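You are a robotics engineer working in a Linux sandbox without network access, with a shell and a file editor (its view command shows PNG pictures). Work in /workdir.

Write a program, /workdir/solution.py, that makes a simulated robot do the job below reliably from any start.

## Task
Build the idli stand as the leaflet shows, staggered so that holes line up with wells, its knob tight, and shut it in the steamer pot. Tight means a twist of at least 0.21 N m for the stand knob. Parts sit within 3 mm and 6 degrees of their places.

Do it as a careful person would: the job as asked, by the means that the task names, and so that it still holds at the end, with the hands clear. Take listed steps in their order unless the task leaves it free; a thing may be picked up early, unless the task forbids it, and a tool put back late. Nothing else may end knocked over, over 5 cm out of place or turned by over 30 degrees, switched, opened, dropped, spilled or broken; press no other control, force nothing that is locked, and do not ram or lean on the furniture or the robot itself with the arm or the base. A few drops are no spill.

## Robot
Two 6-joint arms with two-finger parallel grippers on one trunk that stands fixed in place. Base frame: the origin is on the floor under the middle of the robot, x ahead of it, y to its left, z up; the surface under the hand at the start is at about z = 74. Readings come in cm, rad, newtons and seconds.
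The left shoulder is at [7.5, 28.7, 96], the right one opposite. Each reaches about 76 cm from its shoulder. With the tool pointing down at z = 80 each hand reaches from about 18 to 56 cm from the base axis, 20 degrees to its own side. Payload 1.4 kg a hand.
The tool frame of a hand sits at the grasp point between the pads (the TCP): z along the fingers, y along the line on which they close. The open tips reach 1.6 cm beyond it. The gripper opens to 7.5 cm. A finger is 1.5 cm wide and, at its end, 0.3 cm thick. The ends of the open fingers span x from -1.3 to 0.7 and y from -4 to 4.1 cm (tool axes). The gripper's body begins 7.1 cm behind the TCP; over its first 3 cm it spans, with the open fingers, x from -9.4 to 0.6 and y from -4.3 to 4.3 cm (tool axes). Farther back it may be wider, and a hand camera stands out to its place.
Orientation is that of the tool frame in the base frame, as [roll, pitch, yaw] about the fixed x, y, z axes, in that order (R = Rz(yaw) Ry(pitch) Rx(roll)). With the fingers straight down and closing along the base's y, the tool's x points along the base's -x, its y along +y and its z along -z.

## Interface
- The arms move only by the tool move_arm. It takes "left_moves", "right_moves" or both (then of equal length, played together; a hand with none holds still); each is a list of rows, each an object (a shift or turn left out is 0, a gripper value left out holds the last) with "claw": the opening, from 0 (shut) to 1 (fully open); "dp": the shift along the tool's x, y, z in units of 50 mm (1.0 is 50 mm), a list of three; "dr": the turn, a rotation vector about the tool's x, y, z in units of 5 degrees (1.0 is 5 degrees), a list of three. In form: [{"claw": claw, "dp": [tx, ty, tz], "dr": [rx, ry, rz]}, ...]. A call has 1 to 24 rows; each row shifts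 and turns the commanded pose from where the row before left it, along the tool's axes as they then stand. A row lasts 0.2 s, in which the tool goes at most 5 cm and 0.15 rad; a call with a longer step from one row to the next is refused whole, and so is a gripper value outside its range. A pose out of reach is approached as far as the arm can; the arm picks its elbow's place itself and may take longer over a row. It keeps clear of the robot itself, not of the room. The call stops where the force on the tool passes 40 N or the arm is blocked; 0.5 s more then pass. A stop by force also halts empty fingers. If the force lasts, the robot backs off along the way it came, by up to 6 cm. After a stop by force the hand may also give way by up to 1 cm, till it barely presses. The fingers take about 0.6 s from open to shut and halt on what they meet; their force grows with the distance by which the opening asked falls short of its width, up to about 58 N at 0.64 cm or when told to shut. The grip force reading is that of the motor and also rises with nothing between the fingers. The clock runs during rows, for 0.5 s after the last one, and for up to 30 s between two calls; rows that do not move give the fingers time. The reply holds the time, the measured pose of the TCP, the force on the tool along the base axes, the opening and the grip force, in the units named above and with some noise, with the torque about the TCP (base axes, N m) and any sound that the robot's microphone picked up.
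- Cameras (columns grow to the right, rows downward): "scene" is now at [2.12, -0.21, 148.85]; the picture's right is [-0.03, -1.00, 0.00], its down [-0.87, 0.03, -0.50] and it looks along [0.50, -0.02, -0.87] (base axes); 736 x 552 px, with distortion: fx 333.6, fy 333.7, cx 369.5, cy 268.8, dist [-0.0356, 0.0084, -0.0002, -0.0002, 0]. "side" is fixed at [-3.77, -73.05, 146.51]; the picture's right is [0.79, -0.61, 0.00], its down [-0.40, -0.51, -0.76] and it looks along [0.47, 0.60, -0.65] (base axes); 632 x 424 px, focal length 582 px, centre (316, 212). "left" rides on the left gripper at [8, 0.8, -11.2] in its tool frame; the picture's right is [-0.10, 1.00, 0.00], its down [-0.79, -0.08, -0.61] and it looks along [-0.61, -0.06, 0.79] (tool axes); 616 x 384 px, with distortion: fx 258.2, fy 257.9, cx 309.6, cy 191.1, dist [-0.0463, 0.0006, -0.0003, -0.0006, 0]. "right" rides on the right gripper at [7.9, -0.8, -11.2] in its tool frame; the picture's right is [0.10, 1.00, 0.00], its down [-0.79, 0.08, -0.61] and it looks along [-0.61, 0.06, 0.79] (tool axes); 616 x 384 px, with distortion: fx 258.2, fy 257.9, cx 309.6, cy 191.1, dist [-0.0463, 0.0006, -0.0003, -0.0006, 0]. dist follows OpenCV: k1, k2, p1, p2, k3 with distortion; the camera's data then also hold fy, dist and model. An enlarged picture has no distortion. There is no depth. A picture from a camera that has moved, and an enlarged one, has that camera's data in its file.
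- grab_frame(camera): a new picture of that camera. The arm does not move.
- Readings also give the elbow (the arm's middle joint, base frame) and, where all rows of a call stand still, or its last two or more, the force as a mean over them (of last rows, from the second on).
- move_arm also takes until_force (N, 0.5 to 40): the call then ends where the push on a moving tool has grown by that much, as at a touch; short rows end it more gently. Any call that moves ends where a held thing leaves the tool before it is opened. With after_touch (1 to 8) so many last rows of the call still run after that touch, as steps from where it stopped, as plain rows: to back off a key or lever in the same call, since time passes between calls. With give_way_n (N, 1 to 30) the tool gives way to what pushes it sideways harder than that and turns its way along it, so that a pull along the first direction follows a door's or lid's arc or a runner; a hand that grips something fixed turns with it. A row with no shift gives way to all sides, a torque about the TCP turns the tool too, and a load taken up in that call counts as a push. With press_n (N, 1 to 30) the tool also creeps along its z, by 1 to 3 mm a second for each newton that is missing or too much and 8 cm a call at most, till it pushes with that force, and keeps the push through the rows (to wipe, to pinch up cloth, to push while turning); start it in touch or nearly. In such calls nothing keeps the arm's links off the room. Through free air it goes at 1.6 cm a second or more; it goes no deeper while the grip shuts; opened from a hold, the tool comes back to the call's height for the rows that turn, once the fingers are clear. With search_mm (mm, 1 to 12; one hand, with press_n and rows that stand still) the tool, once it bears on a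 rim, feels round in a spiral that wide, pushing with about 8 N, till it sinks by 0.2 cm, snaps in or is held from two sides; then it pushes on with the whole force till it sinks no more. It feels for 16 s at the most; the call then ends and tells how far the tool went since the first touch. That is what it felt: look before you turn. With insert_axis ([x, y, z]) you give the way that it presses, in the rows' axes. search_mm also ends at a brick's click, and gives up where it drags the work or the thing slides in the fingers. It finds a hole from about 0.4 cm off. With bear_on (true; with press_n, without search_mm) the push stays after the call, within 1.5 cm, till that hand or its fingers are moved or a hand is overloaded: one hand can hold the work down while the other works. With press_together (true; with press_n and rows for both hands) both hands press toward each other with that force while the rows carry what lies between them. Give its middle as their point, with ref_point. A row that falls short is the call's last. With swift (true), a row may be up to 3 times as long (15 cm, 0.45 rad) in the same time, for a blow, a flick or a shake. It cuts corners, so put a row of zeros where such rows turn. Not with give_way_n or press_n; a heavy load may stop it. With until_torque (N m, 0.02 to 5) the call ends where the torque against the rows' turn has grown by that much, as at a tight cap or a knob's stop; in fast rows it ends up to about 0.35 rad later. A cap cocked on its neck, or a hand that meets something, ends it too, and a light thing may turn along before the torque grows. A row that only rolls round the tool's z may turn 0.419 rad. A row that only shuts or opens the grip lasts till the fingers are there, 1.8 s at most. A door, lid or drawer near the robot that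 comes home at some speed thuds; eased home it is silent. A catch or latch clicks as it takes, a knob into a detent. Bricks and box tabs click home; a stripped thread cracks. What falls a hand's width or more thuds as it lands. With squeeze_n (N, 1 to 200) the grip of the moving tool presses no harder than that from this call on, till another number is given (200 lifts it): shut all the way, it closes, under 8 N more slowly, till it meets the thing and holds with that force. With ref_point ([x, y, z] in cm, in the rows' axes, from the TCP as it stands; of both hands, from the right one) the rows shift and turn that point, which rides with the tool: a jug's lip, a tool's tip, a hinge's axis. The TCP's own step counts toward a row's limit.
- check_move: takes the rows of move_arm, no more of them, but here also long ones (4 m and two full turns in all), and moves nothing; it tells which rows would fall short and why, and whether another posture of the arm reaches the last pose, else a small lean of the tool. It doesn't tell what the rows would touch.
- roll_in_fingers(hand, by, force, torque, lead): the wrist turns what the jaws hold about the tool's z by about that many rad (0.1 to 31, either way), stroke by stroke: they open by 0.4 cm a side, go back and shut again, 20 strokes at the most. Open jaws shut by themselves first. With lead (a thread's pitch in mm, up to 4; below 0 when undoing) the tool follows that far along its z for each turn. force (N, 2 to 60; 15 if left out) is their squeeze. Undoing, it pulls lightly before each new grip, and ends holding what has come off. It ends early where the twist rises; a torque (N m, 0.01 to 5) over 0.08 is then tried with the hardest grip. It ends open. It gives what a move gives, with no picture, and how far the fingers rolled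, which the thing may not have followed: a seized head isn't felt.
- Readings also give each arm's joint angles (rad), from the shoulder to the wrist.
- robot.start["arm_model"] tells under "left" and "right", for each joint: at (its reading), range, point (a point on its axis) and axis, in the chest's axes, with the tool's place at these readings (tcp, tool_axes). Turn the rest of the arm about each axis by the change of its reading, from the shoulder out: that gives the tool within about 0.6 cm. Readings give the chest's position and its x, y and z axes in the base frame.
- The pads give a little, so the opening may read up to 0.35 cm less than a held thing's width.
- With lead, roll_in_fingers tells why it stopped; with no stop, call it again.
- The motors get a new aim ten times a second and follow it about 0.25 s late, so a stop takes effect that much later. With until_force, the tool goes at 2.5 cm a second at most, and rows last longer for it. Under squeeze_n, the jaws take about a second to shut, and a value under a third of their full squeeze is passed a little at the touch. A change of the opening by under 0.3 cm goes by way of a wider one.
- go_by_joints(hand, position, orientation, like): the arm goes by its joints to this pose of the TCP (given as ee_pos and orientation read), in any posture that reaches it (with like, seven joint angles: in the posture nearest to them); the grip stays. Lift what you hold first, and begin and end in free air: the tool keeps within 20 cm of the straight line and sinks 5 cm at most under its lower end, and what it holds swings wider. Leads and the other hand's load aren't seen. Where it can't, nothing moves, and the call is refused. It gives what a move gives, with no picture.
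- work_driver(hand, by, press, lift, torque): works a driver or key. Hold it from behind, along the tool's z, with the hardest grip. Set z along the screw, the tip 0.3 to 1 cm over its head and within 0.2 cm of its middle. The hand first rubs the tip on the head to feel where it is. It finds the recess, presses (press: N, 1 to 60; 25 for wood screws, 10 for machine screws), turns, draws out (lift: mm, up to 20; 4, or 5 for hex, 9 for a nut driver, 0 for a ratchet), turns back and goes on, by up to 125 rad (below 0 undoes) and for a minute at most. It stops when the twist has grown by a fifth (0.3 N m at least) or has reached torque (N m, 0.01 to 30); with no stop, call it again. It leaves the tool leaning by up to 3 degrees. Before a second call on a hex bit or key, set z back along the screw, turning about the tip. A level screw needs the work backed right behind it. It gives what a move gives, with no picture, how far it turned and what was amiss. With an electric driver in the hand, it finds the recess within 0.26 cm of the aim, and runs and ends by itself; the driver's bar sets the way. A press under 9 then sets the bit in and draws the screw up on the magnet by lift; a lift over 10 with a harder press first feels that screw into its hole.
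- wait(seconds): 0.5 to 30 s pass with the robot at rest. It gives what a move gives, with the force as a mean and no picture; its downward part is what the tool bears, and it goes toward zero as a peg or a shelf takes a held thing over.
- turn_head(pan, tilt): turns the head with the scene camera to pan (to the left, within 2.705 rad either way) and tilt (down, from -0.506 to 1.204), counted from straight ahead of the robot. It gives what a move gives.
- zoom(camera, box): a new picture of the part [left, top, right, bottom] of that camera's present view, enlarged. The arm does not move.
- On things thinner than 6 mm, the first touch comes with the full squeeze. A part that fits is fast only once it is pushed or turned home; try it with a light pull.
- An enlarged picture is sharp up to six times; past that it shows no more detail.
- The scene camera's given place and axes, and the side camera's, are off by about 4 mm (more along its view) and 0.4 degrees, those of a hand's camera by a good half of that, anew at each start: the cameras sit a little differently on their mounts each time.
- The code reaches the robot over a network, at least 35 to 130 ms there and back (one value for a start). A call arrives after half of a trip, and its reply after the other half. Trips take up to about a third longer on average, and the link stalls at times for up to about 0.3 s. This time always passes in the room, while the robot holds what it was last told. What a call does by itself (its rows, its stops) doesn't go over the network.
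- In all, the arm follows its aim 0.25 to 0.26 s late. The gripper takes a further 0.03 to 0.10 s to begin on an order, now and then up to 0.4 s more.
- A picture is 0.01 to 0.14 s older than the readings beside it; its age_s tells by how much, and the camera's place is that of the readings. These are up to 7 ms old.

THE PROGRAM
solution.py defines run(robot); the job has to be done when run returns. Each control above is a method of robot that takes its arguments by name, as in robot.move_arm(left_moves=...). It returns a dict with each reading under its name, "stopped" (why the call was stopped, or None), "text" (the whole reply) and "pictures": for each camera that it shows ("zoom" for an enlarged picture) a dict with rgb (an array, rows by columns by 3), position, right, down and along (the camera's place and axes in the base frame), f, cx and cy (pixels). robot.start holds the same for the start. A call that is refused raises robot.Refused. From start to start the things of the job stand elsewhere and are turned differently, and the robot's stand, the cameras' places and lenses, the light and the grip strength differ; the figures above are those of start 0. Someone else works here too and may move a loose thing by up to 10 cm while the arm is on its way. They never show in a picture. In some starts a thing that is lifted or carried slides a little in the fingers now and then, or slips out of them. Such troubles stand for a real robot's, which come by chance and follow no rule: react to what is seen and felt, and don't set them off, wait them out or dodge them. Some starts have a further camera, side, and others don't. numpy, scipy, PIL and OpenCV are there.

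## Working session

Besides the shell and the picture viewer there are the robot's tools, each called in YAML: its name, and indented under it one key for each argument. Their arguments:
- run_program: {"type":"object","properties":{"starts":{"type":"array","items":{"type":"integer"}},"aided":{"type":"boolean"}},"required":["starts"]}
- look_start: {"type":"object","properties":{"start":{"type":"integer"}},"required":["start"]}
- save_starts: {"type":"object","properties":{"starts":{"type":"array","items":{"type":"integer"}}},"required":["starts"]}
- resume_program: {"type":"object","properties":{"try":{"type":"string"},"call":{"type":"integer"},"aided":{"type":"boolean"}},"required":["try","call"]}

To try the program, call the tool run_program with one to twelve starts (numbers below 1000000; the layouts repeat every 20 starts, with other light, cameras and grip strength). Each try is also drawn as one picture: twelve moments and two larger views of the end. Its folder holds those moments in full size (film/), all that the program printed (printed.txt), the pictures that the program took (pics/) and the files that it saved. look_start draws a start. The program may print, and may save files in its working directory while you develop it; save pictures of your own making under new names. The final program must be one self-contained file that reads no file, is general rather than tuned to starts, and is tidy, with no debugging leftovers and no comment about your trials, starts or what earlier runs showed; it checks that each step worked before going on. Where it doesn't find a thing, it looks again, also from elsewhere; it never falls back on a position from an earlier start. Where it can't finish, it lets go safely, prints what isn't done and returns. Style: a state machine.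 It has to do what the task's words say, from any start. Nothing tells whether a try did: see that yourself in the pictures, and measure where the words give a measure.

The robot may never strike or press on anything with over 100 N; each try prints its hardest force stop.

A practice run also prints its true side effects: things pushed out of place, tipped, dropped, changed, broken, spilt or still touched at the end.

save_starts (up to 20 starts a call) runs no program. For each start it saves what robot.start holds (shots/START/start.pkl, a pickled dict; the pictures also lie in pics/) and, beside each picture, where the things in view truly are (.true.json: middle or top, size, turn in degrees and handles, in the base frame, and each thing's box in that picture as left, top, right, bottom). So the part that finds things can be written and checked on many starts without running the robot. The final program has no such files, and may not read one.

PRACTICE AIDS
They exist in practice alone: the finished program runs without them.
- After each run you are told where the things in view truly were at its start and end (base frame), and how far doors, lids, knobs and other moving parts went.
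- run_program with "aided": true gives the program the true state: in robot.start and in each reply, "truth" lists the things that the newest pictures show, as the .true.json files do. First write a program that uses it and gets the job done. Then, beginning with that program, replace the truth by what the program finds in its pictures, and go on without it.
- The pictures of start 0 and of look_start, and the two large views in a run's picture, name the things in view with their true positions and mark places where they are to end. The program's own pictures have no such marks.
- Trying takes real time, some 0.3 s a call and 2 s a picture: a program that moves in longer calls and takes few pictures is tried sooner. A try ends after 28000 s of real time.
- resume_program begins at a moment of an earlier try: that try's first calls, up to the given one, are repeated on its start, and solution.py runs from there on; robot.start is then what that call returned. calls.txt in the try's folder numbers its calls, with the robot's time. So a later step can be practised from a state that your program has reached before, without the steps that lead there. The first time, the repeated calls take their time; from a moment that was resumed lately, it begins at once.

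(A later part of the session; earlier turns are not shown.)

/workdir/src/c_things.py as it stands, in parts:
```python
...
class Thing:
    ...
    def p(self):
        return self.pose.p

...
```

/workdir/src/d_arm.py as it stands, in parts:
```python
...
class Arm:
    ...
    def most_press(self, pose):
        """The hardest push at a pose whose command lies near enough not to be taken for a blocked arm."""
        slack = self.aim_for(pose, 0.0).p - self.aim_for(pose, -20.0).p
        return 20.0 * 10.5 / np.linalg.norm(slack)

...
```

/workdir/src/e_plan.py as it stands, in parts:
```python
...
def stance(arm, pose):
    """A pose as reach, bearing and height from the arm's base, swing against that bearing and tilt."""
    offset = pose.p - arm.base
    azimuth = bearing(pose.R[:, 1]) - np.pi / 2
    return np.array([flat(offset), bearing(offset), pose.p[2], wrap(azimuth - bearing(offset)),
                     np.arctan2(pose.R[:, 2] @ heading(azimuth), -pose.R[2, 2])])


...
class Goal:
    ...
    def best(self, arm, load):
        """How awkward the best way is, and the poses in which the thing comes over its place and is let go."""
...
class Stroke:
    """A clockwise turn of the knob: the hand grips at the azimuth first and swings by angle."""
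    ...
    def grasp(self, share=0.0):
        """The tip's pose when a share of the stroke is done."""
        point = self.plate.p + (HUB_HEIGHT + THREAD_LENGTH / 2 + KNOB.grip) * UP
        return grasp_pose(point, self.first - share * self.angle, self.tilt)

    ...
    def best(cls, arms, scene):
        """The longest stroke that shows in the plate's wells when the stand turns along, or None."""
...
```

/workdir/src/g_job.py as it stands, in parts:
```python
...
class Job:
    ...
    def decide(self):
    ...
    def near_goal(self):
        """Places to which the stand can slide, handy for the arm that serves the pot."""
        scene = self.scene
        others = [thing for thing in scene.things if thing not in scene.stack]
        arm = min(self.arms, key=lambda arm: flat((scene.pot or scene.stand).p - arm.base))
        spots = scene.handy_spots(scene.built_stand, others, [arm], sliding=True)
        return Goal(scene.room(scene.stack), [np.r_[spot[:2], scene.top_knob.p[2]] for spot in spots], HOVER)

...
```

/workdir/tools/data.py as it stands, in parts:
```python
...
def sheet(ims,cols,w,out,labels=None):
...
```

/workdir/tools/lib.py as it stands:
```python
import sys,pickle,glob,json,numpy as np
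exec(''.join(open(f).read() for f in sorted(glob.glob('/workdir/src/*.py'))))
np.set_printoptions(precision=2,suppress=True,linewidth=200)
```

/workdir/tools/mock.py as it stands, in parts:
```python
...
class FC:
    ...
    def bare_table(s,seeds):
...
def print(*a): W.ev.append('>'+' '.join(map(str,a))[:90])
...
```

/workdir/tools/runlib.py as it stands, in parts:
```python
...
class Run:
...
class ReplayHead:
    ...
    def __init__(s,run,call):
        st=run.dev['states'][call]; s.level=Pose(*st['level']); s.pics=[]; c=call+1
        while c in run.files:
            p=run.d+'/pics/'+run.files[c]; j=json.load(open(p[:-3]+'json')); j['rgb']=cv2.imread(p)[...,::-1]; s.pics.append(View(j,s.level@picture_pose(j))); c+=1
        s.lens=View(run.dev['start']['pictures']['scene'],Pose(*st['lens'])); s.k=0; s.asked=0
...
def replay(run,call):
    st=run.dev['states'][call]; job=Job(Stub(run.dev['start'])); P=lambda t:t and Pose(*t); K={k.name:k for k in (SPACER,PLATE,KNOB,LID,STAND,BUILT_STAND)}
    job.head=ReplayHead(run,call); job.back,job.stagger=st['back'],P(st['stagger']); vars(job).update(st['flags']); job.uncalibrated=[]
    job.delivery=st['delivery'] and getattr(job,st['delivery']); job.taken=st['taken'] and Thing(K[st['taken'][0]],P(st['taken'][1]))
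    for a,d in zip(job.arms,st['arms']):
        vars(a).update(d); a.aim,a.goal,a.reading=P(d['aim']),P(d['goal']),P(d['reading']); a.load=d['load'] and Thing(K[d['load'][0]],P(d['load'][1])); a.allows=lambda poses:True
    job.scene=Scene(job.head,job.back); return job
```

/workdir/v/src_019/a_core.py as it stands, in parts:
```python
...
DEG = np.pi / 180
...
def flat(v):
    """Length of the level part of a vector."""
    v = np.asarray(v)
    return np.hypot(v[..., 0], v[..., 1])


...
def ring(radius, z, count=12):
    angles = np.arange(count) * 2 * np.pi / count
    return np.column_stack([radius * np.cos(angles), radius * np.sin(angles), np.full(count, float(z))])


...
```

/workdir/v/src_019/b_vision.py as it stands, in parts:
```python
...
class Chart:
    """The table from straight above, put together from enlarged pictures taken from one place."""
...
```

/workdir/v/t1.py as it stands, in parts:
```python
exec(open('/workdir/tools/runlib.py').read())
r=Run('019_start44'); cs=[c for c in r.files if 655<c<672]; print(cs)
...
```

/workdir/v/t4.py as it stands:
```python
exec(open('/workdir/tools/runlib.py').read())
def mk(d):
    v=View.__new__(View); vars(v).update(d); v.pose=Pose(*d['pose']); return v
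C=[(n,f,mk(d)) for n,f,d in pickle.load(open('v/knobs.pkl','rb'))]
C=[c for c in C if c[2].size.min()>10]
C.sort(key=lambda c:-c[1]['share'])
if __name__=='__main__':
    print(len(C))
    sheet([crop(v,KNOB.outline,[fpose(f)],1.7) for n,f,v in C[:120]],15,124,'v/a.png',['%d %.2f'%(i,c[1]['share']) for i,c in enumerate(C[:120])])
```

```bash
cd /workdir && cat tools/data.py | head -40; cat v/t5.py; ls runs | tr '\n' ' '; cat tools/mock.py | head -150
```

```text
exec(open('/workdir/tools/lib.py').read())
STARTS=[20,21,23,25,26,28,32,35]
def load(s): return pickle.load(open(f'/workdir/runs/017_start{s}/data.pkl','rb'))
def view_of(d,by=None):
    rgb=cv2.imdecode(d['png'],1) if 'png' in d else d['rgb']
    pose=Pose(d['p'],d['R'])
    return View(dict(rgb=rgb,f=d['f'],fy=d['fy'],cx=d['cx'],cy=d['cy'],dist=d['dist']),pose if by is None else by@pose)
def level_of(D):
    l=[d for d in D if d['tag']=='level'][0]; return Pose(l['p'],l['R'])
def sheet(ims,cols,w,out,labels=None):
    o=[]
    for i,im in enumerate(ims):
        im=np.clip(im,0,255).astype(np.uint8)
        if im.ndim==2: im=np.dstack([im]*3)
        s=w/im.shape[1]; im=cv2.resize(np.ascontiguousarray(im[...,::-1]),(w,int(im.shape[0]*s)),interpolation=cv2.INTER_AREA if s<1 else cv2.INTER_CUBIC)
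        if labels: cv2.putText(im,str(labels[i]),(4,16),0,0.5,(0,255,255),1)
        o.append(im)
    rows=[]
    for i in range(0,len(o),cols):
        g=o[i:i+cols]; h=max(a.shape[0] for a in g); R=np.zeros((h,w*cols,3),np.uint8)
        for j,a in enumerate(g): R[:a.shape[0],j*w:j*w+w]=a
        rows.append(R)
    cv2.imwrite(out,np.vstack(rows))
def draw(v,outline,pose,im=None,col=(0,255,0),k=1):
    im=v.rgb.copy() if im is None else im
    for x,y in outline.in_picture(v,pose)[1]: cv2.circle(im,(int(round((x+.5)*k*8-4)),int(round((y+.5)*k*8-4))),10,col,-1,cv2.LINE_AA,3)
    return im
def crop(v,outline,poses,pad=1.25):
    px=outline.in_picture(v,poses[-1])[1]; c=(px.min(0)+px.max(0))/2; h=(px.max(0)-px.min(0)).max()/2*pad; k=480/(2*h)
    M=np.array([[k,0,240-k*c[0]],[0,k,240-k*c[1]]]); im=cv2.warpAffine(v.rgb,M,(480,480),flags=cv2.INTER_CUBIC)
    im=np.clip(im,0,255).astype(np.uint8)
    for pose,col in zip(poses[::-1],[(0,255,0),(255,0,255)]):
        for x,y in outline.in_picture(v,pose)[1]@M[:,:2].T+M[:,2]: cv2.circle(im,(int(round(x*8)),int(round(y*8))),9,col,-1,cv2.LINE_AA,3)
    return im[::-1,::-1] if v.pose.R[2,1]>0 else im
def best_level(s): return Pose(*pickle.load(open('/workdir/v/levels.pkl','rb'))[s])
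def scatter(x,y,xl,yl,title='',col=None,size=(300,300)):
    im=np.full((size[1],size[0],3),255,np.uint8); X=lambda v:int((v-xl[0])/(xl[1]-xl[0])*size[0]); Y=lambda v:int((yl[1]-v)/(yl[1]-yl[0])*size[1])
    cv2.line(im,(X(0),0),(X(0),size[1]),(180,)*3); cv2.line(im,(0,Y(0)),(size[0],Y(0)),(180,)*3); cv2.rectangle(im,(0,0),(size[0]-1,size[1]-1),(0,0,0))
    for i,(a,b) in enumerate(zip(x,y)): cv2.circle(im,(X(a),Y(b)),2,(0,0,200) if col is None else col[i],-1)
    cv2.putText(im,f'{title} y{yl}',(4,14),0,0.45,(0,0,0),1); return im
__name__='x'; exec(open('/workdir/v/t4.py').read())
TRUE={0,1,2,3,4,5,7,8,9,10,11,12,13,14,17,20,21,23,24,25,26,28,30,33,37}
SIL=Outline(0.1,[(1.315, 2.962, 0.16, 90, 180), (1.478, 1.874, 0, 0, 80)],[(1.51, 1.95, 2.85)])
for i,(n,f,v) in enumerate(C):
    pose,sh=SIL.fit(v,fpose(f),deviations(0.4, 0.02, 0.002),0.3)
    p=pose.p
    pts,px,nr=SIL.in_picture(v,pose); c=px.mean(0); nr=nr*np.sign(((px-c)*nr).sum(1))[:,None]; s=v.scale(p)
    ins=v.sample((px-0.25*s*nr)[None])[0]; out=v.sample((px+0.3*s*nr)[None])[0]
    gi,go=ins.mean(1),out.mean(1)
    disc=v.sample(v.project(np.vstack([p+ring(r,3.1,12) for r in (0.3,0.6,0.9)]))[None])[0]
    m=disc.mean(0)
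    print('%2d %s sh %.2f %.2f in50 %3.0f in80 %3.0f out50 %3.0f out80 %3.0f con50 %.2f con25 %.2f  hi %3.0f sat %.2f old %.2f'%(i,'T' if i in TRUE else ' ',f['share'],sh,np.median(gi),np.percentile(gi,80),np.median(go),np.percentile(go,80),np.median(1-(gi+5)/(go+5)),np.percentile(1-(gi+5)/(go+5),25),np.percentile(disc.mean(1),90),np.ptp(m)/m.mean(),v.darkness(fpose(f).p + 2.9 * UP, 1.15, 2.8)))
002_start5 003_start5 004_start1 004_start5 004_start8 005_start1 005_start5 005_start9 006_start4 007_start13 007_start19 007_start4 008_start4 009_start4 010_start9 011_start9 012_start9 013_start9 014_start9 015_start9 016_start9 017_start20 017_start21 017_start23 017_start25 017_start26 017_start28 017_start32 017_start35 018_start40 018_start42 018_start44 018_start47 019_start41 019_start43 019_start44 019_start45 019_start46 019_start47 020_start41 020_start43 020_start45 021_start1 021_start21 021_start41 """logic test without pictures: perfect arm, perfect vision"""
exec(open('/workdir/tools/lib.py').read())
import time as _t, types
NAMES={'idli stand':STAND,'spacer sleeve':SPACER,'idli plate':PLATE,'stand knob':KNOB,'steamer lid':LID,'steamer pot':POT}
class Refused(Exception): pass
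class World:
    def __init__(s,n):
        s.start=pickle.load(open(f'/workdir/shots/{n}/start.pkl','rb')); s.Refused=Refused
        T={}
        for f in glob.glob(f'/workdir/shots/{n}/pics/*.true.json'):
            for t in json.load(open(f))['things']: T[(t['name'],*t['centre'])]=t
        s.T=list(T.values())
        s.loose=[Thing(NAMES[t['name']],Pose([*t['centre'][:2],t['foot_top_z'][1]-HUB_HEIGHT if t['name']=='idli plate' else min(t['foot_top_z'][0],74.4)],rot_z((t['yaw']+30*(t['name']=='idli plate'))*DEG))) for t in s.T if t['name'] in NAMES]
        g=lambda k:[t for t in s.loose if t.kind is k]
        s.stand,s.pot,s.lid=g(STAND)[0],g(POT)[0],g(LID)[0]; s.lid.pose.p[2]=74
        s.missing=4-len(g(SPACER))
        for i in range(s.missing): s.loose.append(Thing(SPACER,Pose(s.lid.p+[3,2,0])))
        s.on=[]; s.held={}; s.time=0; s.screwed=0; s.ev=[]; s.hook=None
        s.cmd={a:Pose(s.start[a+'_ee_pos'],Rotation.from_euler('xyz',s.start[a+'_orientation']).as_matrix()) for a in('left','right')}
        s.w={'left':7.5,'right':7.5}; s.gripknob=False; s.press=False
    def reply(s):
        r=dict(stopped=None,text='')
        for a,c in s.cmd.items():
            r.update({a+'_ee_pos':c.p,a+'_orientation':Rotation.from_matrix(c.R).as_euler('xyz'),a+'_gripper_width':s.w[a],a+'_force':[0,0,0],a+'_wrist_torque':[0,0,0.48 if s.job.arms[a=='right'].weight<-10 else 0.07],a+'_joint angles':[0]*7})
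        return r
    def turn_head(s,**k): pass
    def check_move(s,**k): return dict(text='ok')
    def move_arm(s,left_moves=None,right_moves=None,**k):
        a='left' if left_moves else 'right'; rows=left_moves or right_moves; arm=s.job.arms[a=='right']; s.time+=0.6+0.2*len(rows); assert len(rows)<=24
        for r in rows:
            dp=np.array(r.get('dp',[0,0,0.]))*5; dr=np.array(r.get('dr',[0,0,0.]))*5*DEG; assert np.linalg.norm(dp)<=5 and np.linalg.norm(dr)<=.15
            old=s.cmd[a]; s.cmd[a]=old@Pose(dp,from_rotvec(dr)); q=arm_joints(arm.base,s.cmd[a]); m=min((q-JOINT_LOW).min(),(JOINT_HIGH-q).min())
            if m<-0.01: s.ev.append('JOINT LIMIT %s %s'%(a,np.round(q,2)))
            tip=arm.true_tcp(s.cmd[a],arm.error)@Pose(TIP)
            if s.gripknob:
                d=-wrap(bearing(s.cmd[a].R[:,1])-bearing(old.R[:,1])); s.screwed+=d
                if s.screwed>12*np.pi:
                    for t in s.on: t.pose.R=rot_z(-d)@t.pose.R
            if 'claw' in r:
                s.time+=0.6
                if r['claw']==0 and a not in s.held:
                    c=[t for t in s.loose+s.on if t.kind is not POT and np.linalg.norm(t.pose.apply(t.kind.grip*UP)-tip.p)<1.3]
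                    t=c[0] if c else None; s.w[a]=t.kind.width-0.15 if t else 0
                    if t and t.kind is KNOB and t in s.on:
                        if s.job.tight or s.job.state_name=='pick': t=s.stand
                        else: s.gripknob=True; t=None
                    if t: s.held[a]=[(x,tip.inverse()@x.pose) for x in [t]+(s.on if t is s.stand else [])]
                elif r['claw']>0:
                    s.w[a]=r['claw']*7.5; s.gripknob=False
                    if a in s.held:
                        t=s.held.pop(a)[0][0]; z=t.p[2]
                        if t is s.stand:
                            f=74+0.4*(flat(t.p-s.pot.p)<1)
                            for x in [t]+s.on: x.pose.p[2]+=f-z
                        elif flat(t.p-s.stand.p)<0.4 and t is not s.lid:
                            if t not in s.on:
                                t.pose.p[2]=75.6+sum(x.kind.body[-1][1] for x in s.on); s.loose.remove(t); s.on.append(t)
                        elif t.kind is not PLATE: t.pose.p[2]=74+14.7*(flat(t.p-s.pot.p)<1)
                        t.pose.R=rot_z(t.pose.yaw)
                        s.ev.append('%s%s t%.0f drop%.1f%s'%(a[0],t.kind.name[:5],stance(arm,tip)[4]/DEG,z-t.p[2],'' if t in s.on or flat(t.p-s.pot.p)<1 else ' ASIDE%s'%np.round(t.p[:2])))
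                        if s.hook: s.hook(s)
            if a in s.held:
                tp=arm.pose if False else tip
                for x,h in s.held[a]: x.pose=tp@h
        return s.reply()
Arm.most_press=lambda self,pose:24
Arm.aim_for=lambda self,pose,*a: arm_frames(self.base,self.joints_for(pose.nudged(self.trim)))[-1]
def scene_init(self,head,back=None):
    w=W; w.time+=4; self.back=back or 75; self.eye=np.array([2,0,149.]); self.overview=None
    held=[x for h in w.held.values() for x,_ in h]; cp=lambda t:Thing(t.kind,Pose(t.p,t.pose.R)); L=[t for t in w.loose if t not in held]
    self.pot=cp(w.pot); self.lid=cp(w.lid) if w.lid in L else None; self.stand=cp(w.stand) if w.stand in L else None
    self.covered=bool(self.lid and self.lid.p[2]>80); on=w.on if self.stand else []
    pl=[t for t in on if t.kind is PLATE]; self.tiers=len(pl); self.top_plate=cp(pl[-1]) if pl else None
    self.top_spacer=bool(on) and on[-1].kind is SPACER; self.top_knob=cp(on[-1]) if on and on[-1].kind is KNOB else None
    self.plates=[cp(t) for t in L if t.kind is PLATE]; self.spacers=[]; self.knob=None
    self.handles=[Thing(POT_HANDLE,Pose(self.pot.p+9.8*heading(w.pot.pose.yaw+t+sd))) for t in(0,np.pi) for sd in(-.2,.2)]
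    rm=self.room()
    for t in L:
        if t.kind in(SPACER,KNOB) and not rm.hides(t.p+t.kind.body[0][1]*UP,self.eye) and not(self.lid and flat(t.p-self.lid.p)<9.3):
            if t.kind is SPACER: self.spacers.append(cp(t))
            else: self.knob=cp(t)
    W.seen=self
Scene.__init__=scene_init; Scene.levelling=lambda s:Pose(np.zeros(3)); Scene.gather=lambda s,*a:None
class FC:
    CORNER,CELL=Chart.CORNER,Chart.CELL
    def __init__(s,v): pass
    def bare_table(s,seeds):
        P=s.CORNER+(2*np.moveaxis(np.indices((450,700)),0,-1)+.5)*.1; o=W.pot0-[54.7,-27]
        m=(P[...,0]>23.5+o[0])&(P[...,1]>-62+o[1])&(P[...,1]<48+o[1])
        for t in W.T:
            if 'tray' in t['name']:
                l=(P-t['centre'][:2])@rot_z(t['yaw']*DEG)[:2,:2]; m&=(abs(l)>np.array(t['size'][:2])/2+.5).any(-1)
        for t in W.seen.things:
            for x,y,r,top in t.cylinders():
                for z in np.linspace(74,top,4): k=75/(149-z); m&=flat(P-([2,0]+(np.array([x,y])-[2,0])*k))>r*k+.4
        return m
Chart=FC
Head.look=lambda s,*a:None; Head.correct=lambda s,b:None
def cal(self):
    arm=self.uncalibrated.pop(0)
    for pose,_ in calibration_views(arm,self.scene): self.travel(arm,pose); W.time+=1
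    self.park(arm); return self.calibrate if self.uncalibrated else self.look
Job.calibrate=cal
def sight(self,arm,thing):
    W.time+=.8
    if thing.kind is BUILT_STAND: return thing.pose
    t=min([t for t in W.loose+W.on if t.kind is thing.kind],key=lambda t:np.linalg.norm(t.p-thing.p)); return Pose(t.p,t.pose.R)
Job.sight=sight; Job.track=lambda s,a,v:True; Job.confirm=lambda s,*a:None; Job.find_rod=lambda s,a:W.stand.p+ROD_TOP*UP
def named(n):
    f=getattr(Job,n)
    def g(self): self.state_name=n; return f(self)
    g.__name__=n; setattr(Job,n,g)
for _n in('pick','reach_knob'): named(_n)
_init=Job.__init__
def init(s,r): _init(s,r); r.job=s
Job.__init__=init
_print=print
def print(*a): W.ev.append('>'+' '.join(map(str,a))[:90])
def trial(n,hook=None,tag=''):
    global W
    W=World(n); W.hook=hook; W.pot0=W.pot.p[:2].copy(); t0=_t.process_time(); run(W)
    _print(n,tag,'sim %.0f cpu %.0f'%(W.time,_t.process_time()-t0),'stroke',W.job.stroke and (W.job.stroke.arm.side[0],round(W.job.stroke.angle/DEG),round(W.job.stroke.tilt/DEG)),' | '.join(W.ev[:40]),flush=True)
if __name__=='__main__':
    for n in sys.argv[1:]: trial(int(n))
```

```bash
cd /workdir && cat src/b_vision*; cat tools/build.sh v/lim.py
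```

```text
# ---------------------------------------------------------------- pictures

def picture_pose(picture):
    axes = np.column_stack([picture["right"], picture["down"], picture["along"]])
    return Pose(picture["position"], Rotation.from_matrix(axes).as_matrix())


class View:
    """A picture with its camera's pose in the world."""

    def __init__(self, picture, pose):
        self.pose = pose
        self.rgb = np.asarray(picture["rgb"], np.float32)
        self.size = np.array(self.rgb.shape[1::-1])
        self.focal = np.array([picture["f"], picture.get("fy", picture["f"])], float)
        self.centre = np.array([picture["cx"], picture["cy"]], float)
        self.dist = np.array(picture.get("dist", np.zeros(5)), float)

    def project(self, points):
        local = self.pose.local(points)
        xy = local[..., :2] / np.maximum(local[..., 2:], 0.1)
        if self.dist.any():
            r2 = np.minimum((xy ** 2).sum(-1, keepdims=True), 3.0)
            xy = xy * (1 + self.dist[0] * r2 + self.dist[1] * r2 ** 2)
        return xy * self.focal + self.centre

    def inside(self, pixels, margin=2):
        return ((pixels >= margin) & (pixels < self.size - margin)).all(-1)

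    def scale(self, point):
        """Pixels to the cm at a point."""
        return self.focal[0] / max(self.pose.local(point)[2], 1.0)

    def sample(self, pixels, image=None):
        pixels = np.asarray(pixels, np.float32)
        return cv2.remap(self.rgb if image is None else image, pixels[..., 0], pixels[..., 1],
                         cv2.INTER_LINEAR, borderMode=cv2.BORDER_REPLICATE)

    def grey(self, points):
        return self.sample(self.project(points)[None])[0].mean(1)

    def darkness(self, point, inner, outer):
        """How much darker a level ring about a point is than a wider one, from 0 to 1."""
        inside, outside = (np.median(self.grey(point + ring(radius, 0, 24))) for radius in (inner, outer))
        return 1 - (inside + 5) / (outside + 5)

    def dark_spots(self, point):
        """Middles of the dark spots on bright ground that would be under 1 cm wide at a point."""
        grey, width = self.rgb.mean(2), max(9, self.scale(point))
        kernel = cv2.getStructuringElement(cv2.MORPH_ELLIPSE, (int(width) | 1,) * 2)
        ground = cv2.morphologyEx(grey, cv2.MORPH_CLOSE, kernel)
        depth = ground - grey
        mask = (depth > 0.25 * ground) & (ground > 60)
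        count, labels, stats, _ = cv2.connectedComponentsWithStats(mask.astype(np.uint8))
        rows, cols = np.nonzero(mask)
        label, weight = labels[rows, cols], depth[rows, cols]
        total = np.bincount(label, weight, count) + 1e-9
        middles = np.column_stack([np.bincount(label, weight * cols, count) / total,
                                   np.bincount(label, weight * rows, count) / total])
        w, h, area = stats[:, 2], stats[:, 3], stats[:, 4]
        return middles[(area >= 4) & (np.maximum(w, h) < width) & (area > 0.45 * w * h)]


def edge_field(rgb, floor=3.0):
    """Each pixel's edge as a complex number: up to 1 long, at twice the angle of its gradient."""
    soft = cv2.GaussianBlur(rgb, (0, 0), 0.8)
    dx, dy = cv2.Sobel(soft, -1, 1, 0, scale=0.125), cv2.Sobel(soft, -1, 0, 1, scale=0.125)
    xx, yy, xy = ((a * b).sum(2) for a, b in ((dx, dx), (dy, dy), (dx, dy)))
    noise = floor * (0.3 + soft.mean(2) / 150)
    return (xx - yy + 2j * xy) / (xx + yy + 3 * noise ** 2)


def refine(view, pose, twist, points, targets, normals, noise, sigma):
    """Improves the twist of a frame so that its points fall on target pixels, along the normals."""
    for _ in range(3):
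        moved = pose.nudged(twist)
        world = moved.apply(points)
        pixels = view.project(world)
        slope = np.column_stack([((view.project(world + 0.01 * axis) - pixels) * normals).sum(1) / 0.01
                                 for axis in np.eye(3)])
        jacobian = np.c_[slope, np.cross(world - moved.p, slope)] * sigma / noise
        miss = ((targets - pixels) * normals).sum(1) / noise
        weighted = jacobian.T / (1 + (miss / 2) ** 2)
        twist = twist + sigma * np.linalg.solve(weighted @ jacobian + np.eye(6), weighted @ miss - twist / sigma)
    return twist


def fit_spots(view, spots, pose, points, sigma, reach, rolls=(0.0,)):
    """Moves a frame till its points fall on spots in the picture.

    sigma holds the prior's six deviations, reach how many pixels the guess may be off and rolls
    the turns of the picture to try. Returns the frame and the mask of the points that were matched.
    """
    scale = view.scale(pose.apply(points.mean(0)))
    best = pose, np.zeros(len(points), bool)
    if len(spots) < 6:
        return best
    tree, guess, leads = cKDTree(spots), view.project(pose.apply(points)), []
    for roll in rolls:
        rolled = (guess - guess.mean(0)) @ rot_z(roll)[:2, :2] + guess.mean(0)
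        shifts = (spots[None] - rolled[:, None]).reshape(-1, 2)
        shifts = shifts[np.hypot(*shifts.T) < reach]
        if len(shifts):
            votes = cKDTree(shifts).query_ball_point(shifts, 0.35 * scale, return_length=True)
            for _ in range(3):
                shift = shifts[np.argmax(votes)]
                leads.append((votes.max(), rolled + shift))
                votes = np.where(np.hypot(*(shifts - shift).T) < 0.6 * scale, 0, votes)
    tight = max(1.2, 0.06 * scale)
    for _, pixels in sorted(leads, key=lambda lead: -lead[0])[:8]:
        twist = np.zeros(6)
        for gate in (0.45 * scale, 0.45 * scale, 0.4 * scale, 0.3 * scale, 0.15 * scale, tight):
            gap, nearest = tree.query(pixels)
            used = gap < gate
            if used.sum() < 5:
                break
            twist = refine(view, pose, twist, points[used].repeat(2, 0), spots[nearest[used]].repeat(2, 0),
                           np.tile(np.eye(2), (used.sum(), 1)), 0.25 * gate, sigma)
            pixels = view.project(pose.nudged(twist).apply(points))
        else:
            used = tree.query(pixels)[0] < tight
            if used.sum() > best[1].sum():
                best = pose.nudged(twist), used
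    return best


class Outline:
    """The edges that a round thing shows.

    An arc (radius, height, bulge, first, last) runs between two angles, in degrees from its point
    nearest the camera, on both sides; a bead's outline bulges out, or in, by the bead's radius.
    A wall (radius, low, high) gives the two upright edges of a cylinder. Or else bright discs
    (middle, radius) lie evenly round the axis and tell how the thing is turned. grain is the finest
    detail that counts.
    """

    def __init__(self, grain, arcs=(), walls=(), discs=()):
        self.grain, self.arcs, self.walls, self.discs = grain, arcs, walls, discs
        self.middle = np.mean([arc[1] for arc in arcs] + [middle[2] for middle, _ in discs]) * UP
        self.turns = wrap(np.arange(0, 360 / len(discs), 3), 360 / len(discs)) * DEG if discs else [0.0]

    def seen_from(self, eye):
        """Points on the edges and the edges' directions, for a camera at a point of the thing's frame."""
        points, tangents = [], []
        for radius, height, bulge, first, last in self.arcs:
            count = int(np.clip((last - first) * DEG * radius / (3 * self.grain), 3, 60))
            angles = (first + (last - first) * (np.arange(count) + 0.5) / count) * DEG
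            angles = bearing(eye) + np.r_[angles, -angles]
            out = np.column_stack([np.cos(angles), np.sin(angles), 0 * angles])
            middle, along = radius * out + height * UP, np.cross(UP, out)
            across = np.cross(along, eye - middle) * np.sign(eye[2] - height)
            points.append(middle + bulge * across / np.linalg.norm(across, axis=1, keepdims=True))
            tangents.append(along)
        for radius, low, high in self.walls:
            heights = np.linspace(low, high, int(np.clip((high - low) / (3 * self.grain), 3, 30)))
            for side in (-1, 1):
                foot = radius * heading(bearing(eye) + side * np.arccos(min(radius / flat(eye), 1)))
                points.append(foot + heights[:, None] * UP)
                tangents.append(np.tile(UP, (len(heights), 1)))
        for middle, radius in self.discs:
            points.append(middle + ring(radius, 0, 40))
            tangents.append(np.cross(UP, ring(1, 0, 40)))
        return np.vstack(points), np.vstack(tangents)

    def in_picture(self, view, pose):
        """The edges' points in the thing's frame, their pixels and their normals in the picture."""
        points, tangents = self.seen_from(pose.local(view.pose.p))
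        pixels = view.project(pose.apply(points))
        along = view.project(pose.apply(points + 0.01 * tangents)) - pixels
        return points, pixels, along[:, ::-1] * [1, -1] / (np.linalg.norm(along, axis=1, keepdims=True) + 1e-9)

    def search(self, view, pose, reach):
        """The turned pose and the shift in the picture, up to a reach in cm, that lay the outline best on edges."""
        scale = view.scale(pose.apply(self.middle))
        shrink = max(self.grain * scale / 1.2, 1.0)
        span = int(reach * scale / shrink) + 1
        field = edge_field(cv2.resize(view.rgb, None, fx=1 / shrink, fy=1 / shrink, interpolation=cv2.INTER_AREA))
        field = np.pad(field, 2 * span + 2)
        poses = [pose @ Pose(np.zeros(3), rot_z(turn)) for turn in self.turns]
        totals = np.zeros((len(poses), 2 * span + 1, 2 * span + 1))
        for turned, total in zip(poses, totals):
            _, pixels, normals = self.in_picture(view, turned)
            corners = np.round((pixels + 0.5) / shrink - 0.5).astype(int) + span + 2
            for (x, y), slant in zip(corners, (normals @ [1, -1j]) ** 2):
                window = field[max(y, 0):y + 2 * span + 1, max(x, 0):x + 2 * span + 1]
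                if window.shape == total.shape:
                    total += (window * slant).real
        offsets = np.moveaxis(np.mgrid[-span:span + 1, -span:span + 1][::-1], 0, -1)
        totals *= 1 - 0.15 * (offsets ** 2).sum(-1) / span ** 2
        best, row, column = np.unravel_index(np.argmax(totals), totals.shape)
        return poses[best], offsets[row, column] * shrink

    def fit(self, view, pose, sigma, reach):
        """Moves a pose till the outline lies on the picture's edges; also tells what share of it does."""
        grain = max(self.grain * view.scale(pose.apply(self.middle)), 1.2)
        soft = cv2.GaussianBlur(view.rgb, (0, 0), max(0.25 * grain, 0.7))
        (pose, shift), twist, share = self.search(view, pose, reach), np.zeros(6), 0.0
        for gate in np.array([7.0, 5.0, 3.0] * bool(self.discs) + [2.0, 2.0, 1.5, 1.0, 0.7, 0.5]) * grain:
            points, pixels, normals = self.in_picture(view, pose.nudged(twist))
            pixels, shift = pixels + shift, 0
            offsets, found = nearest_edges(view, soft, pixels, normals, gate, bool(self.discs))
            if found.sum() < 8:
                return pose, 0.0
            share = found.mean()
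            twist = refine(view, pose, twist, points[found], (pixels + offsets[:, None] * normals)[found],
                           normals[found], 0.4 * gate, sigma)
        return pose.nudged(twist), share


def nearest_edges(view, image, pixels, normals, gate, rising):
    """For each pixel, how far along its normal a clear edge that runs its way lies, and whether one does.

    With rising, only edges count across which the picture gets brighter along the normal.
    """
    steps = np.linspace(-gate - 1.5, gate + 1.5, 31)
    line = pixels[:, None] + steps[:, None] * normals[:, None]

    def slope(direction):
        ahead, behind = (view.sample(line + sign * direction[:, None], image) for sign in (0.7, -0.7))
        return (ahead - behind) / (0.3 + (ahead + behind).mean(2, keepdims=True) / 300)

    across, along = slope(normals), slope(normals[:, ::-1] * [1, -1])
    across, along = np.linalg.norm(np.maximum(across, 0) if rising else across, axis=2), np.linalg.norm(along, axis=2)
    before, here, after = across[:, :-2], across[:, 1:-1], across[:, 2:]
    peaks = (here >= before) & (here > after) & (here > 4.0) & (along[:, 1:-1] < 0.55 * here)
    offsets = steps[1:-1] + (steps[1] - steps[0]) * (after - before) / np.maximum(4 * here - 2 * (before + after), 1e-6)
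    merit = np.where(peaks & (np.abs(offsets) < gate), np.sqrt(here) * np.exp(-(offsets / (gate + 1)) ** 2), 0)
    best = np.arange(len(pixels)), merit.argmax(1)
    return offsets[best], (merit[best] > 0) & view.inside(pixels, gate + 2)


class Chart:
    """The table from straight above, put together from enlarged pictures taken from one place."""

    CORNER, CELL, SHAPE = np.array([10.0, -80.0]), 0.1, (900, 1400)

    def __init__(self, views):
        self.views, self.eye, self.fields = views, views[0].pose.p, {}
        self.rgb = np.zeros(self.SHAPE + (3,), np.float32)
        to_table = np.array([[0, self.CELL, self.CORNER[0]], [self.CELL, 0, self.CORNER[1]], [0, 0, TABLE]])
        for view in views:
            lens = np.array([[view.focal[0], 0, view.centre[0]], [0, view.focal[1], view.centre[1]], [0, 0, 1]])
            warp = lens @ view.pose.R.T @ (to_table - np.outer(self.eye, [0, 0, 1]))
            cv2.warpPerspective(view.rgb, warp, self.SHAPE[::-1], self.rgb,
                                cv2.INTER_LINEAR | cv2.WARP_INVERSE_MAP, cv2.BORDER_TRANSPARENT)

    def swell(self, height):
        """How much larger than life the chart shows what is at a height over the table."""
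        return (self.eye[2] - TABLE) / (self.eye[2] - TABLE - height)

    def field(self, shrink):
        if shrink not in self.fields:
            small = cv2.resize(self.rgb, None, fx=1 / shrink, fy=1 / shrink, interpolation=cv2.INTER_AREA)
            self.fields[shrink] = edge_field(small, 3.0 * np.sqrt(shrink))
        return self.fields[shrink]

    def rings(self, radii, height, shrink):
        """For each cell, how clearly level rings at a height show about it, from 0 to 1."""
        radii = np.array(radii) * self.swell(height) / (self.CELL * shrink)
        half = int(radii.max()) + 3
        rows, cols = np.mgrid[-half:half + 1, -half:half + 1]
        weight = sum(np.exp(-(np.hypot(rows, cols) - radius) ** 2 / 0.8) for radius in radii)
        kernel = weight / weight.sum() * np.exp(2j * np.arctan2(rows, cols))
        field = self.field(shrink)
        return sum(cv2.filter2D(part(field), -1, part(kernel), borderType=cv2.BORDER_CONSTANT)
                   for part in (np.real, np.imag))

    def peaks(self, score, height, least, apart):
        """Where the feet of the things stand that score best, with their scores."""
        shrink = self.SHAPE[0] / len(score)
        size = int(apart / (self.CELL * shrink)) | 1
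        cells = np.argwhere((score > least) & (score == cv2.dilate(score, np.ones((size, size)))))
        places = self.CORNER + ((cells + 0.5) * shrink - 0.5) * self.CELL
        places = self.eye[:2] + (places - self.eye[:2]) / self.swell(height)
        return sorted(((score[tuple(cell)], np.r_[place, TABLE]) for cell, place in zip(cells, places)),
                      key=lambda peak: -peak[0])

    def bare_table(self, seeds):
        """For every other cell, whether it shows the same even surface as most of a ring of seeds."""
        small = cv2.resize(self.rgb, None, fx=0.5, fy=0.5, interpolation=cv2.INTER_AREA)
        logs = np.log(cv2.GaussianBlur(small, (0, 0), 0.8) + 16)
        tones = np.dstack([logs.mean(2), 2 * (logs[..., 0] - logs[..., 2])])
        rough = np.linalg.norm(cv2.morphologyEx(tones, cv2.MORPH_GRADIENT, np.ones((3, 3))), axis=2)
        even = cv2.erode((rough < 0.17).astype(np.uint8), np.ones((3, 3)))
        labels = cv2.connectedComponents(even, connectivity=4)[1]
        keep = []
        for points in seeds:
            cells = np.clip((points[:, :2] - self.CORNER) / (2 * self.CELL), 0, np.array(even.shape) - 1).astype(int)
            keep.append(np.bincount(labels[cells[:, 0], cells[:, 1]], minlength=2)[1:].argmax() + 1)
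        _, flaws, stats, _ = cv2.connectedComponentsWithStats(np.isin(labels, keep, invert=True).astype(np.uint8))
        return (flaws == 0) | (stats[flaws, cv2.CC_STAT_AREA] * (2 * self.CELL) ** 2 < 2.0)


#!/bin/bash
cd /workdir; cat src/*.py "$@" > solution.py; python3 -m py_compile solution.py && rm -rf __pycache__
LIMIT=1100
```

```bash
cd /workdir && cat tools/lib.py; cat > v/t6.py <<'E'
exec(open('/workdir/tools/runlib.py').read())
for n in sys.argv[1:]:
    R=Run(n); out=[]
    for c in R.dev['states']:
        try:
            j=replay(R,c); s=j.scene
            out.append('%d:t%d%s%s%s s%d%s%s'%(c,s.tiers,'S'*s.top_spacer,'K'*bool(s.top_knob),'k'*bool(s.knob),len(s.spacers),'' if s.stand else ' nostand','' if s.lid else ' nolid'))
        except Exception as e: out.append('%d:%r'%(c,e))
    print(n,' | '.join(out),flush=True)
E
(python3 v/t6.py 019_start41 019_start43 019_start44 > v/o1.txt &  python3 v/t6.py 019_start45 019_start46 019_start47 > v/o2.txt; wait); cat v/o1.txt v/o2.txt
```

```text
import sys,pickle,glob,json,numpy as np
exec(''.join(open(f).read() for f in sorted(glob.glob('/workdir/src/*.py'))))
np.set_printoptions(precision=2,suppress=True,linewidth=200)
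019_start41 67:TypeError("can't multiply sequence by non-int of type 'numpy.bool'") | 103:TypeError("can't multiply sequence by non-int of type 'numpy.bool'") | 140:TypeError("can't multiply sequence by non-int of type 'numpy.bool'") | 174:TypeError("can't multiply sequence by non-int of type 'numpy.bool'") | 210:TypeError("can't multiply sequence by non-int of type 'numpy.bool'") | 242:TypeError("can't multiply sequence by non-int of type 'numpy.bool'") | 278:TypeError("can't multiply sequence by non-int of type 'numpy.bool'") | 309:TypeError("can't multiply sequence by non-int of type 'numpy.bool'") | 345:t4k s0 | 377:t4K s0 | 491:t4K s0 | 578:t4K s0 | 625:t4K s0 | 677:t4K s0 | 724:t4K s0 | 778:t0 s0 nostand
019_start43 70:TypeError("can't multiply sequence by non-int of type 'numpy.bool'") | 97:TypeError("can't multiply sequence by non-int of type 'numpy.bool'") | 122:TypeError("can't multiply sequence by non-int of type 'numpy.bool'") | 162:TypeError("can't multiply sequence by non-int of type 'numpy.bool'") | 203:TypeError("can't multiply sequence by non-int of type 'numpy.bool'") | 279:TypeError("can't multiply sequence by non-int of type 'numpy.bool'") | 303:TypeError("can't multiply sequence by non-int of type 'numpy.bool'") | 328:TypeError("can't multiply sequence by non-int of type 'numpy.bool'") | 353:TypeError("can't multiply sequence by non-int of type 'numpy.bool'") | 378:TypeError("can't multiply sequence by non-int of type 'numpy.bool'") | 419:TypeError("can't multiply sequence by non-int of type 'numpy.bool'") | 459:TypeError("can't multiply sequence by non-int of type 'numpy.bool'") | 498:TypeError("can't multiply sequence by non-int of type 'numpy.bool'") | 557:TypeError("can't multiply sequence by non-int of type 'numpy.bool'") | 586:TypeError("can't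 multiply sequence by non-int of type 'numpy.bool'") | 623:t4k s0 | 689:t4K s0 | 803:t4K s0 | 909:t4K s0 | 964:t4K s0 | 1014:t4K s0
019_start44 72:TypeError("can't multiply sequence by non-int of type 'numpy.bool'") | 99:TypeError("can't multiply sequence by non-int of type 'numpy.bool'") | 125:TypeError("can't multiply sequence by non-int of type 'numpy.bool'") | 170:TypeError("can't multiply sequence by non-int of type 'numpy.bool'") | 210:TypeError("can't multiply sequence by non-int of type 'numpy.bool'") | 246:TypeError("can't multiply sequence by non-int of type 'numpy.bool'") | 284:TypeError("can't multiply sequence by non-int of type 'numpy.bool'") | 317:TypeError("can't multiply sequence by non-int of type 'numpy.bool'") | 354:TypeError("can't multiply sequence by non-int of type 'numpy.bool'") | 389:TypeError("can't multiply sequence by non-int of type 'numpy.bool'") | 426:t4k s0 | 461:t4K s0 | 572:t4K s0 | 617:t4K s0 | 668:t0 s0 nostand | 690:t4K s0 | 723:t0 s0 nostand
019_start45 64:TypeError("can't multiply sequence by non-int of type 'numpy.bool'") | 110:TypeError("can't multiply sequence by non-int of type 'numpy.bool'") | 134:TypeError("can't multiply sequence by non-int of type 'numpy.bool'") | 158:TypeError("can't multiply sequence by non-int of type 'numpy.bool'") | 240:TypeError("can't multiply sequence by non-int of type 'numpy.bool'") | 277:TypeError("can't multiply sequence by non-int of type 'numpy.bool'") | 312:TypeError("can't multiply sequence by non-int of type 'numpy.bool'") | 354:TypeError("can't multiply sequence by non-int of type 'numpy.bool'") | 402:TypeError("can't multiply sequence by non-int of type 'numpy.bool'") | 443:TypeError("can't multiply sequence by non-int of type 'numpy.bool'") | 476:TypeError("can't multiply sequence by non-int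 of type 'numpy.bool'") | 544:TypeError("can't multiply sequence by non-int of type 'numpy.bool'") | 612:TypeError("can't multiply sequence by non-int of type 'numpy.bool'") | 680:TypeError("can't multiply sequence by non-int of type 'numpy.bool'") | 748:TypeError("can't multiply sequence by non-int of type 'numpy.bool'") | 816:TypeError("can't multiply sequence by non-int of type 'numpy.bool'") | 884:TypeError("can't multiply sequence by non-int of type 'numpy.bool'") | 952:TypeError("can't multiply sequence by non-int of type 'numpy.bool'")bash:  5601 Killed                     python3 v/t6.py 019_start45 019_start46 019_start47 > v/o2.txt
```

```bash
cd /workdir && free -m | head -2; sed -i "s/'S'\*s.top_spacer/'S'*bool(s.top_spacer)/" v/t6.py && sed -i "s/        while c in run.files:/        while c in run.files and c<call+30:/" tools/runlib.py && for n in 41 43 44 46 47; do python3 v/t6.py 019_start$n; done; grep -c . runs/019_start46/log.txt
```

```text
               total        used        free      shared  buff/cache   available
Mem:            3984         325        3531          13         348        3659
019_start41 67:t0k s4 | 103:t0Sk s3 | 140:t1k s3 | 174:t1Sk s2 | 210:t2k s2 | 242:t2Sk s1 | 278:t3k s1 | 309:t3Sk s0 | 345:t4k s0 | 377:t4K s0 | 491:t4K s0 | 578:t4K s0 | 625:t4K s0 | 677:t4K s0 | 724:t4K s0 | 778:t0 s0 nostand
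019_start43 70:t0k s3 | 97:t0k s4 nolid | 122:t0k s4 | 162:t0Sk s3 | 203:t1k s3 | 279:t1Sk s2 | 303:t1Sk s2 | 328:t1Sk s2 | 353:t1Sk s2 | 378:t1Sk s2 | 419:t2k s2 | 459:t2Sk s1 | 498:t3k s1 | 557:t3k s0 | 586:t3Sk s0 | 623:t4k s0 | 689:t4K s0 | 803:t4K s0 | 909:t4K s0 | 964:t4K s0 | 1014:t4K s0
019_start44 72:t0k s3 | 99:t0k s4 nolid | 125:t0k s4 | 170:t0Sk s3 | 210:t1k s3 | 246:t1Sk s2 | 284:t2k s2 | 317:t2Sk s1 | 354:t3k s1 | 389:t3Sk s0 | 426:t4k s0 | 461:t4K s0 | 572:t4K s0 | 617:t4K s0 | 668:t0 s0 nostand | 690:t4K s0 | 723:t0 s0 nostand
019_start46 61:t0k s4 | 95:t0Sk s3 | 134:t1k s3 | 169:t1Sk s2 | 206:t2k s2 | 236:t2Sk s1 | 271:t3k s1 | 301:t3Sk s0 | 334:t4k s0 | 375:t4K s0 | 501:t4K s0 | 556:t4K s0 | 614:t4K s0 | 651:t4K s0 | 688:t4K s0 | 695:t4K s0 | 702:t4K s0
019_start47 63:t0k s4 | 97:t0Sk s3 | 134:t1k s3 | 160:t1k s3 | 196:t1Sk s2 | 233:t2k s2 | 266:t2Sk s1 | 313:t3k s1 | 351:t3Sk s0 | 386:t4k s0 | 432:t4 s0 | 456:t4K s0 | 514:t4K s0 | 526:t4K s0 | 629:t0 s0 nostand nolid | 661:t0 s0 nostand nolid | 730:t0 s0 nostand nolid | 801:t0 s0 nostand nolid | 870:t0 s0 nostand nolid
619
```

```bash
cd /workdir && (timeout 500 python3 tools/mock.py 1 2 4 8 9 11 > v/o1.txt 2>&1 & timeout 500 python3 tools/mock.py 12 13 15 17 18 19 > v/o2.txt 2>&1; wait); cat v/o1.txt v/o2.txt | cut -c1-520
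```

```text
1  sim 709 cpu 12 stroke ('r', 180, 6) rspace t47 drop2.8 | rplate t47 drop1.5 | rspace t47 drop0.1 | rplate t47 drop0.1 | rspace t16 drop0.1 | lplate t40 drop0.1 | rspace t25 drop0.1 | rplate t40 drop0.1 | lknob t47 drop0.7 | rstand t40 drop-0.0 | rlid t25 drop-0.0 | >The stand is built, its knob is tight and it is shut in the pot.
2  sim 702 cpu 10 stroke ('r', 180, 16) rspace t47 drop2.8 | rplate t47 drop1.5 | rspace t47 drop0.1 | rplate t40 drop0.1 | rspace t33 drop0.1 | rplate t33 drop0.1 | rspace t25 drop0.1 | lplate t47 drop0.1 | rknob t40 drop0.7 | rstand t40 drop-0.0 | rlid t25 drop-0.0 | >The stand is built, its knob is tight and it is shut in the pot.
4  sim 738 cpu 10 stroke ('r', 160, 16) rlid t16 drop-0.1 ASIDE[ 45. -51.] | rspace t47 drop2.8 | rplate t47 drop1.5 | rspace t47 drop0.1 | lplate t47 drop0.1 | rspace t16 drop0.1 | lplate t25 drop0.1 | rspace t47 drop0.1 | lplate t25 drop0.1 | lknob t33 drop0.7 | rstand t40 drop-0.0 | rlid t25 drop-0.0 | >The stand is built, its knob is tight and it is shut in the pot.
8  sim 718 cpu 9 stroke ('r', 180, 6) rspace t47 drop2.8 | lplate t47 drop1.5 | lspace t40 drop0.7 | lplate t40 drop0.1 | rspace t33 drop0.1 | rplate t16 drop0.1 | lspace t47 drop0.1 | lplate t33 drop0.1 | lknob t47 drop0.7 | rstand t33 drop-0.0 | rlid t25 drop-0.0 | >The stand is built, its knob is tight and it is shut in the pot.
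9  sim 731 cpu 11 stroke ('r', 180, 16) rspace t47 drop2.8 | rplate t47 drop1.5 | rspace t47 drop0.1 | lplate t40 drop0.1 | lspace t40 drop0.1 | lplate t33 drop0.1 | lspace t33 drop0.1 | lplate t25 drop0.1 | lknob t40 drop0.7 | lstand t25 drop-0.0 ASIDE[42. -4.] | rstand t40 drop-0.0 | rlid t25 drop-0.0 | >The stand is built, its knob is tight and it is shut in the pot.
11  sim 714 cpu 11 stroke ('r', 160, 16) rspace t47 drop2.8 | rplate t47 drop1.5 | rspace t47 drop0.1 | rplate t40 drop0.1 | rspace t16 drop0.1 | lplate t40 drop0.1 | rspace t33 drop0.1 | rplate t40 drop0.1 | rknob t33 drop0.7 | rstand t40 drop-0.0 | rlid t33 drop-0.0 | >The stand is built, its knob is tight and it is shut in the pot.
12  sim 733 cpu 11 stroke ('l', 180, 6) rlid t6 drop-0.1 ASIDE[ 39. -39.] | lspace t47 drop2.8 | lplate t47 drop1.5 | lspace t47 drop0.1 | lplate t40 drop0.1 | rspace t25 drop0.1 | lplate t16 drop0.1 | lspace t25 drop0.1 | lplate t25 drop0.1 | rknob t47 drop0.7 | rstand t47 drop-0.0 | rlid t40 drop-0.0 | >The stand is built, its knob is tight and it is shut in the pot.
13  sim 744 cpu 10 stroke ('r', 160, 25) rlid t6 drop-0.1 ASIDE[ 49. -55.] | rspace t47 drop2.8 | rplate t47 drop1.5 | rspace t47 drop0.1 | lplate t40 drop0.1 | rspace t40 drop0.1 | lplate t40 drop0.1 | rspace t47 drop0.1 | lplate t40 drop0.1 | rknob t25 drop0.7 | rstand t40 drop-0.0 | rlid t33 drop-0.0 | >The stand is built, its knob is tight and it is shut in the pot.
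15  sim 718 cpu 11 stroke ('r', 180, 6) rspace t47 drop2.8 | lplate t47 drop1.5 | rspace t33 drop1.6 | lplate t40 drop0.1 | rspace t40 drop0.1 | rplate t25 drop0.1 | lspace t47 drop0.1 | lplate t33 drop0.1 | lknob t47 drop0.7 | rstand t40 drop-0.0 | rlid t33 drop-0.0 | >The stand is built, its knob is tight and it is shut in the pot.
17  sim 699 cpu 10 stroke ('r', 160, 16) rspace t47 drop2.8 | rplate t47 drop1.5 | rspace t47 drop0.1 | lplate t40 drop0.1 | rspace t25 drop0.1 | lplate t40 drop0.1 | rspace t16 drop0.1 | lplate t40 drop0.1 | rknob t16 drop0.7 | rstand t40 drop-0.0 | rlid t40 drop-0.0 | >The stand is built, its knob is tight and it is shut in the pot.
18  sim 712 cpu 9 stroke ('r', 160, 16) rspace t47 drop2.8 | rplate t47 drop1.5 | rspace t47 drop0.1 | lplate t47 drop0.1 | rspace t16 drop0.1 | rplate t40 drop0.1 | lspace t47 drop0.1 | rplate t47 drop0.1 | rknob t16 drop0.7 | rstand t40 drop-0.0 | rlid t40 drop-0.0 | >The stand is built, its knob is tight and it is shut in the pot.
19  sim 739 cpu 12 stroke ('r', 160, 16) rlid t6 drop-0.1 ASIDE[ 45. -56.] | rspace t47 drop2.8 | rplate t47 drop1.5 | rspace t47 drop0.1 | lplate t40 drop0.1 | rspace t40 drop0.1 | lplate t40 drop0.1 | rspace t25 drop0.1 | rplate t47 drop0.1 | rknob t33 drop0.7 | rstand t40 drop-0.0 | rlid t25 drop-0.0 | >The stand is built, its knob is tight and it is shut in the pot.
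```

```bash
cd /workdir && cat > v/t7.py <<'E'
exec(open('/workdir/tools/runlib.py').read())
for n,c in [('019_start43',689),('019_start46',375),('019_start47',456),('019_start41',377),('019_start44',461)]:
    R=Run(n); j=replay(R,c); s=j.scene
    j.tight=False; j.drawings=0; j.setbacks=0
    g=j.near_goal()
    print(n,'stand',s.stand.p,'reach',[round(flat(s.stand.p-a.base),1) for a in j.arms],'pot',s.pot.p[:2],'lid',s.lid.p[:2],'spots',[tuple(np.round(p[:2]).tolist()) for p in g.points])
    st=j.decide(); print('   ->',st.__name__, j.plan and (j.plan[0].kind.name,j.plan[1].side,stance(j.plan[1],j.plan[2])*[1,1/DEG,1,1/DEG,1/DEG]))
    k=Stroke.best(j.arms,s); print('   stroke',k and (k.arm.side,k.tilt/DEG,k.angle/DEG,k.arm.most_press(k.grasp())))
E
python3 v/t7.py
```

```text
019_start43 stand [47.07  3.87 74.  ] reach [np.float64(48.7), np.float64(53.2)] pot [ 64.51 -22.  ] lid [ 46.13 -43.66] spots [(44.0, 3.0), (44.0, 5.0), (45.0, 7.0), (46.0, 7.0), (50.0, 6.0)]
   -> pick ('knob', 'right', array([53.61, 39.54, 91.05, -0.  , 70.99]))
   stroke ('left', np.float64(25.0), np.float64(150.0), np.float64(26.64764736279833))
019_start46 stand [ 51.72 -13.45  74.  ] reach [np.float64(63.1), np.float64(48.6)] pot [ 54.3  -36.91] lid [ 37.88 -50.47] spots [(50.0, -16.0), (49.0, -11.0), (48.0, -14.0), (50.0, -10.0), (49.0, -17.0), (50.0, -9.0), (53.0, -10.0), (55.0, -15.0)]
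   -> pick ('knob', 'right', array([48.97, 19.88, 90.9 ,  0.  , 70.99]))
   stroke ('right', np.float64(40.0), np.float64(150.0), np.float64(24.344513040336153))
019_start47 stand [53.15 -3.52 74.  ] reach [np.float64(57.8), np.float64(54.1)] pot [ 54.64 -26.95] lid [ 38.22 -40.47] spots [(51.0, -6.0), (50.0, -3.0), (51.0, 0.0), (52.0, 0.0), (50.0, -7.0), (49.0, 1.0), (51.0, 2.0), (52.0, -8.0)]
   -> pick ('knob', 'right', array([53.98, 29.31, 91.02,  0.  , 39.99]))
   stroke ('right', np.float64(33.0), np.float64(90.0), np.float64(18.285657975324675))
019_start41 stand [ 45.32 -14.09  74.  ] reach [np.float64(59.1), np.float64(42.4)] pot [ 49.77 -36.96] lid [ 33.34 -50.52] spots [(44.0, -11.0), (42.0, -14.0), (42.0, -13.0), (48.0, -16.0), (47.0, -17.0), (42.0, -17.0)]
   -> reach_knob None
   stroke ('right', np.float64(16.0), np.float64(160.0), np.float64(36.767674878845575))
019_start44 stand [44.04 -4.58 74.  ] reach [np.float64(51.4), np.float64(45.7)] pot [ 49.74 -26.54] lid [ 41.24 -48.74] spots [(41.0, -5.0), (41.0, -2.0), (41.0, -1.0), (47.0, -5.0), (47.0, -3.0), (47.0, -7.0)]
   -> reach_knob None
   stroke ('right', np.float64(16.0), np.float64(160.0), np.float64(32.62522867113166))
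```

```bash
cd /workdir && cat > v/t8.py <<'E'
exec(open('/workdir/tools/runlib.py').read())
ims=[]
for n,c in [('019_start43',689),('019_start46',375),('019_start47',456)]:
    R=Run(n); j=replay(R,c); s=j.scene
    ch=Chart([s.overview]); seeds=[one.p + ring(one.kind.radius + 2.5, 0, 36) for one in (s.stand, s.lid)]
    bare=ch.bare_table(seeds); im=cv2.resize(ch.rgb,None,fx=.5,fy=.5,interpolation=cv2.INTER_AREA); im[bare]=im[bare]*.6+np.array([0,100,0])
    for p in j.near_goal().points:
        q=((p[:2]-Chart.CORNER)/.2).astype(int); cv2.circle(im,(int(q[1]),int(q[0])),2,(255,0,0),-1)
    q=((s.stand.p[:2]-Chart.CORNER)/.2).astype(int); cv2.circle(im,(int(q[1]),int(q[0])),28,(255,255,0),1)
    ims.append(im[::-1,::-1][80:430])
sheet(ims,1,900,'v/x.png')
E
python3 v/t8.py
```

```text
(no output)
```

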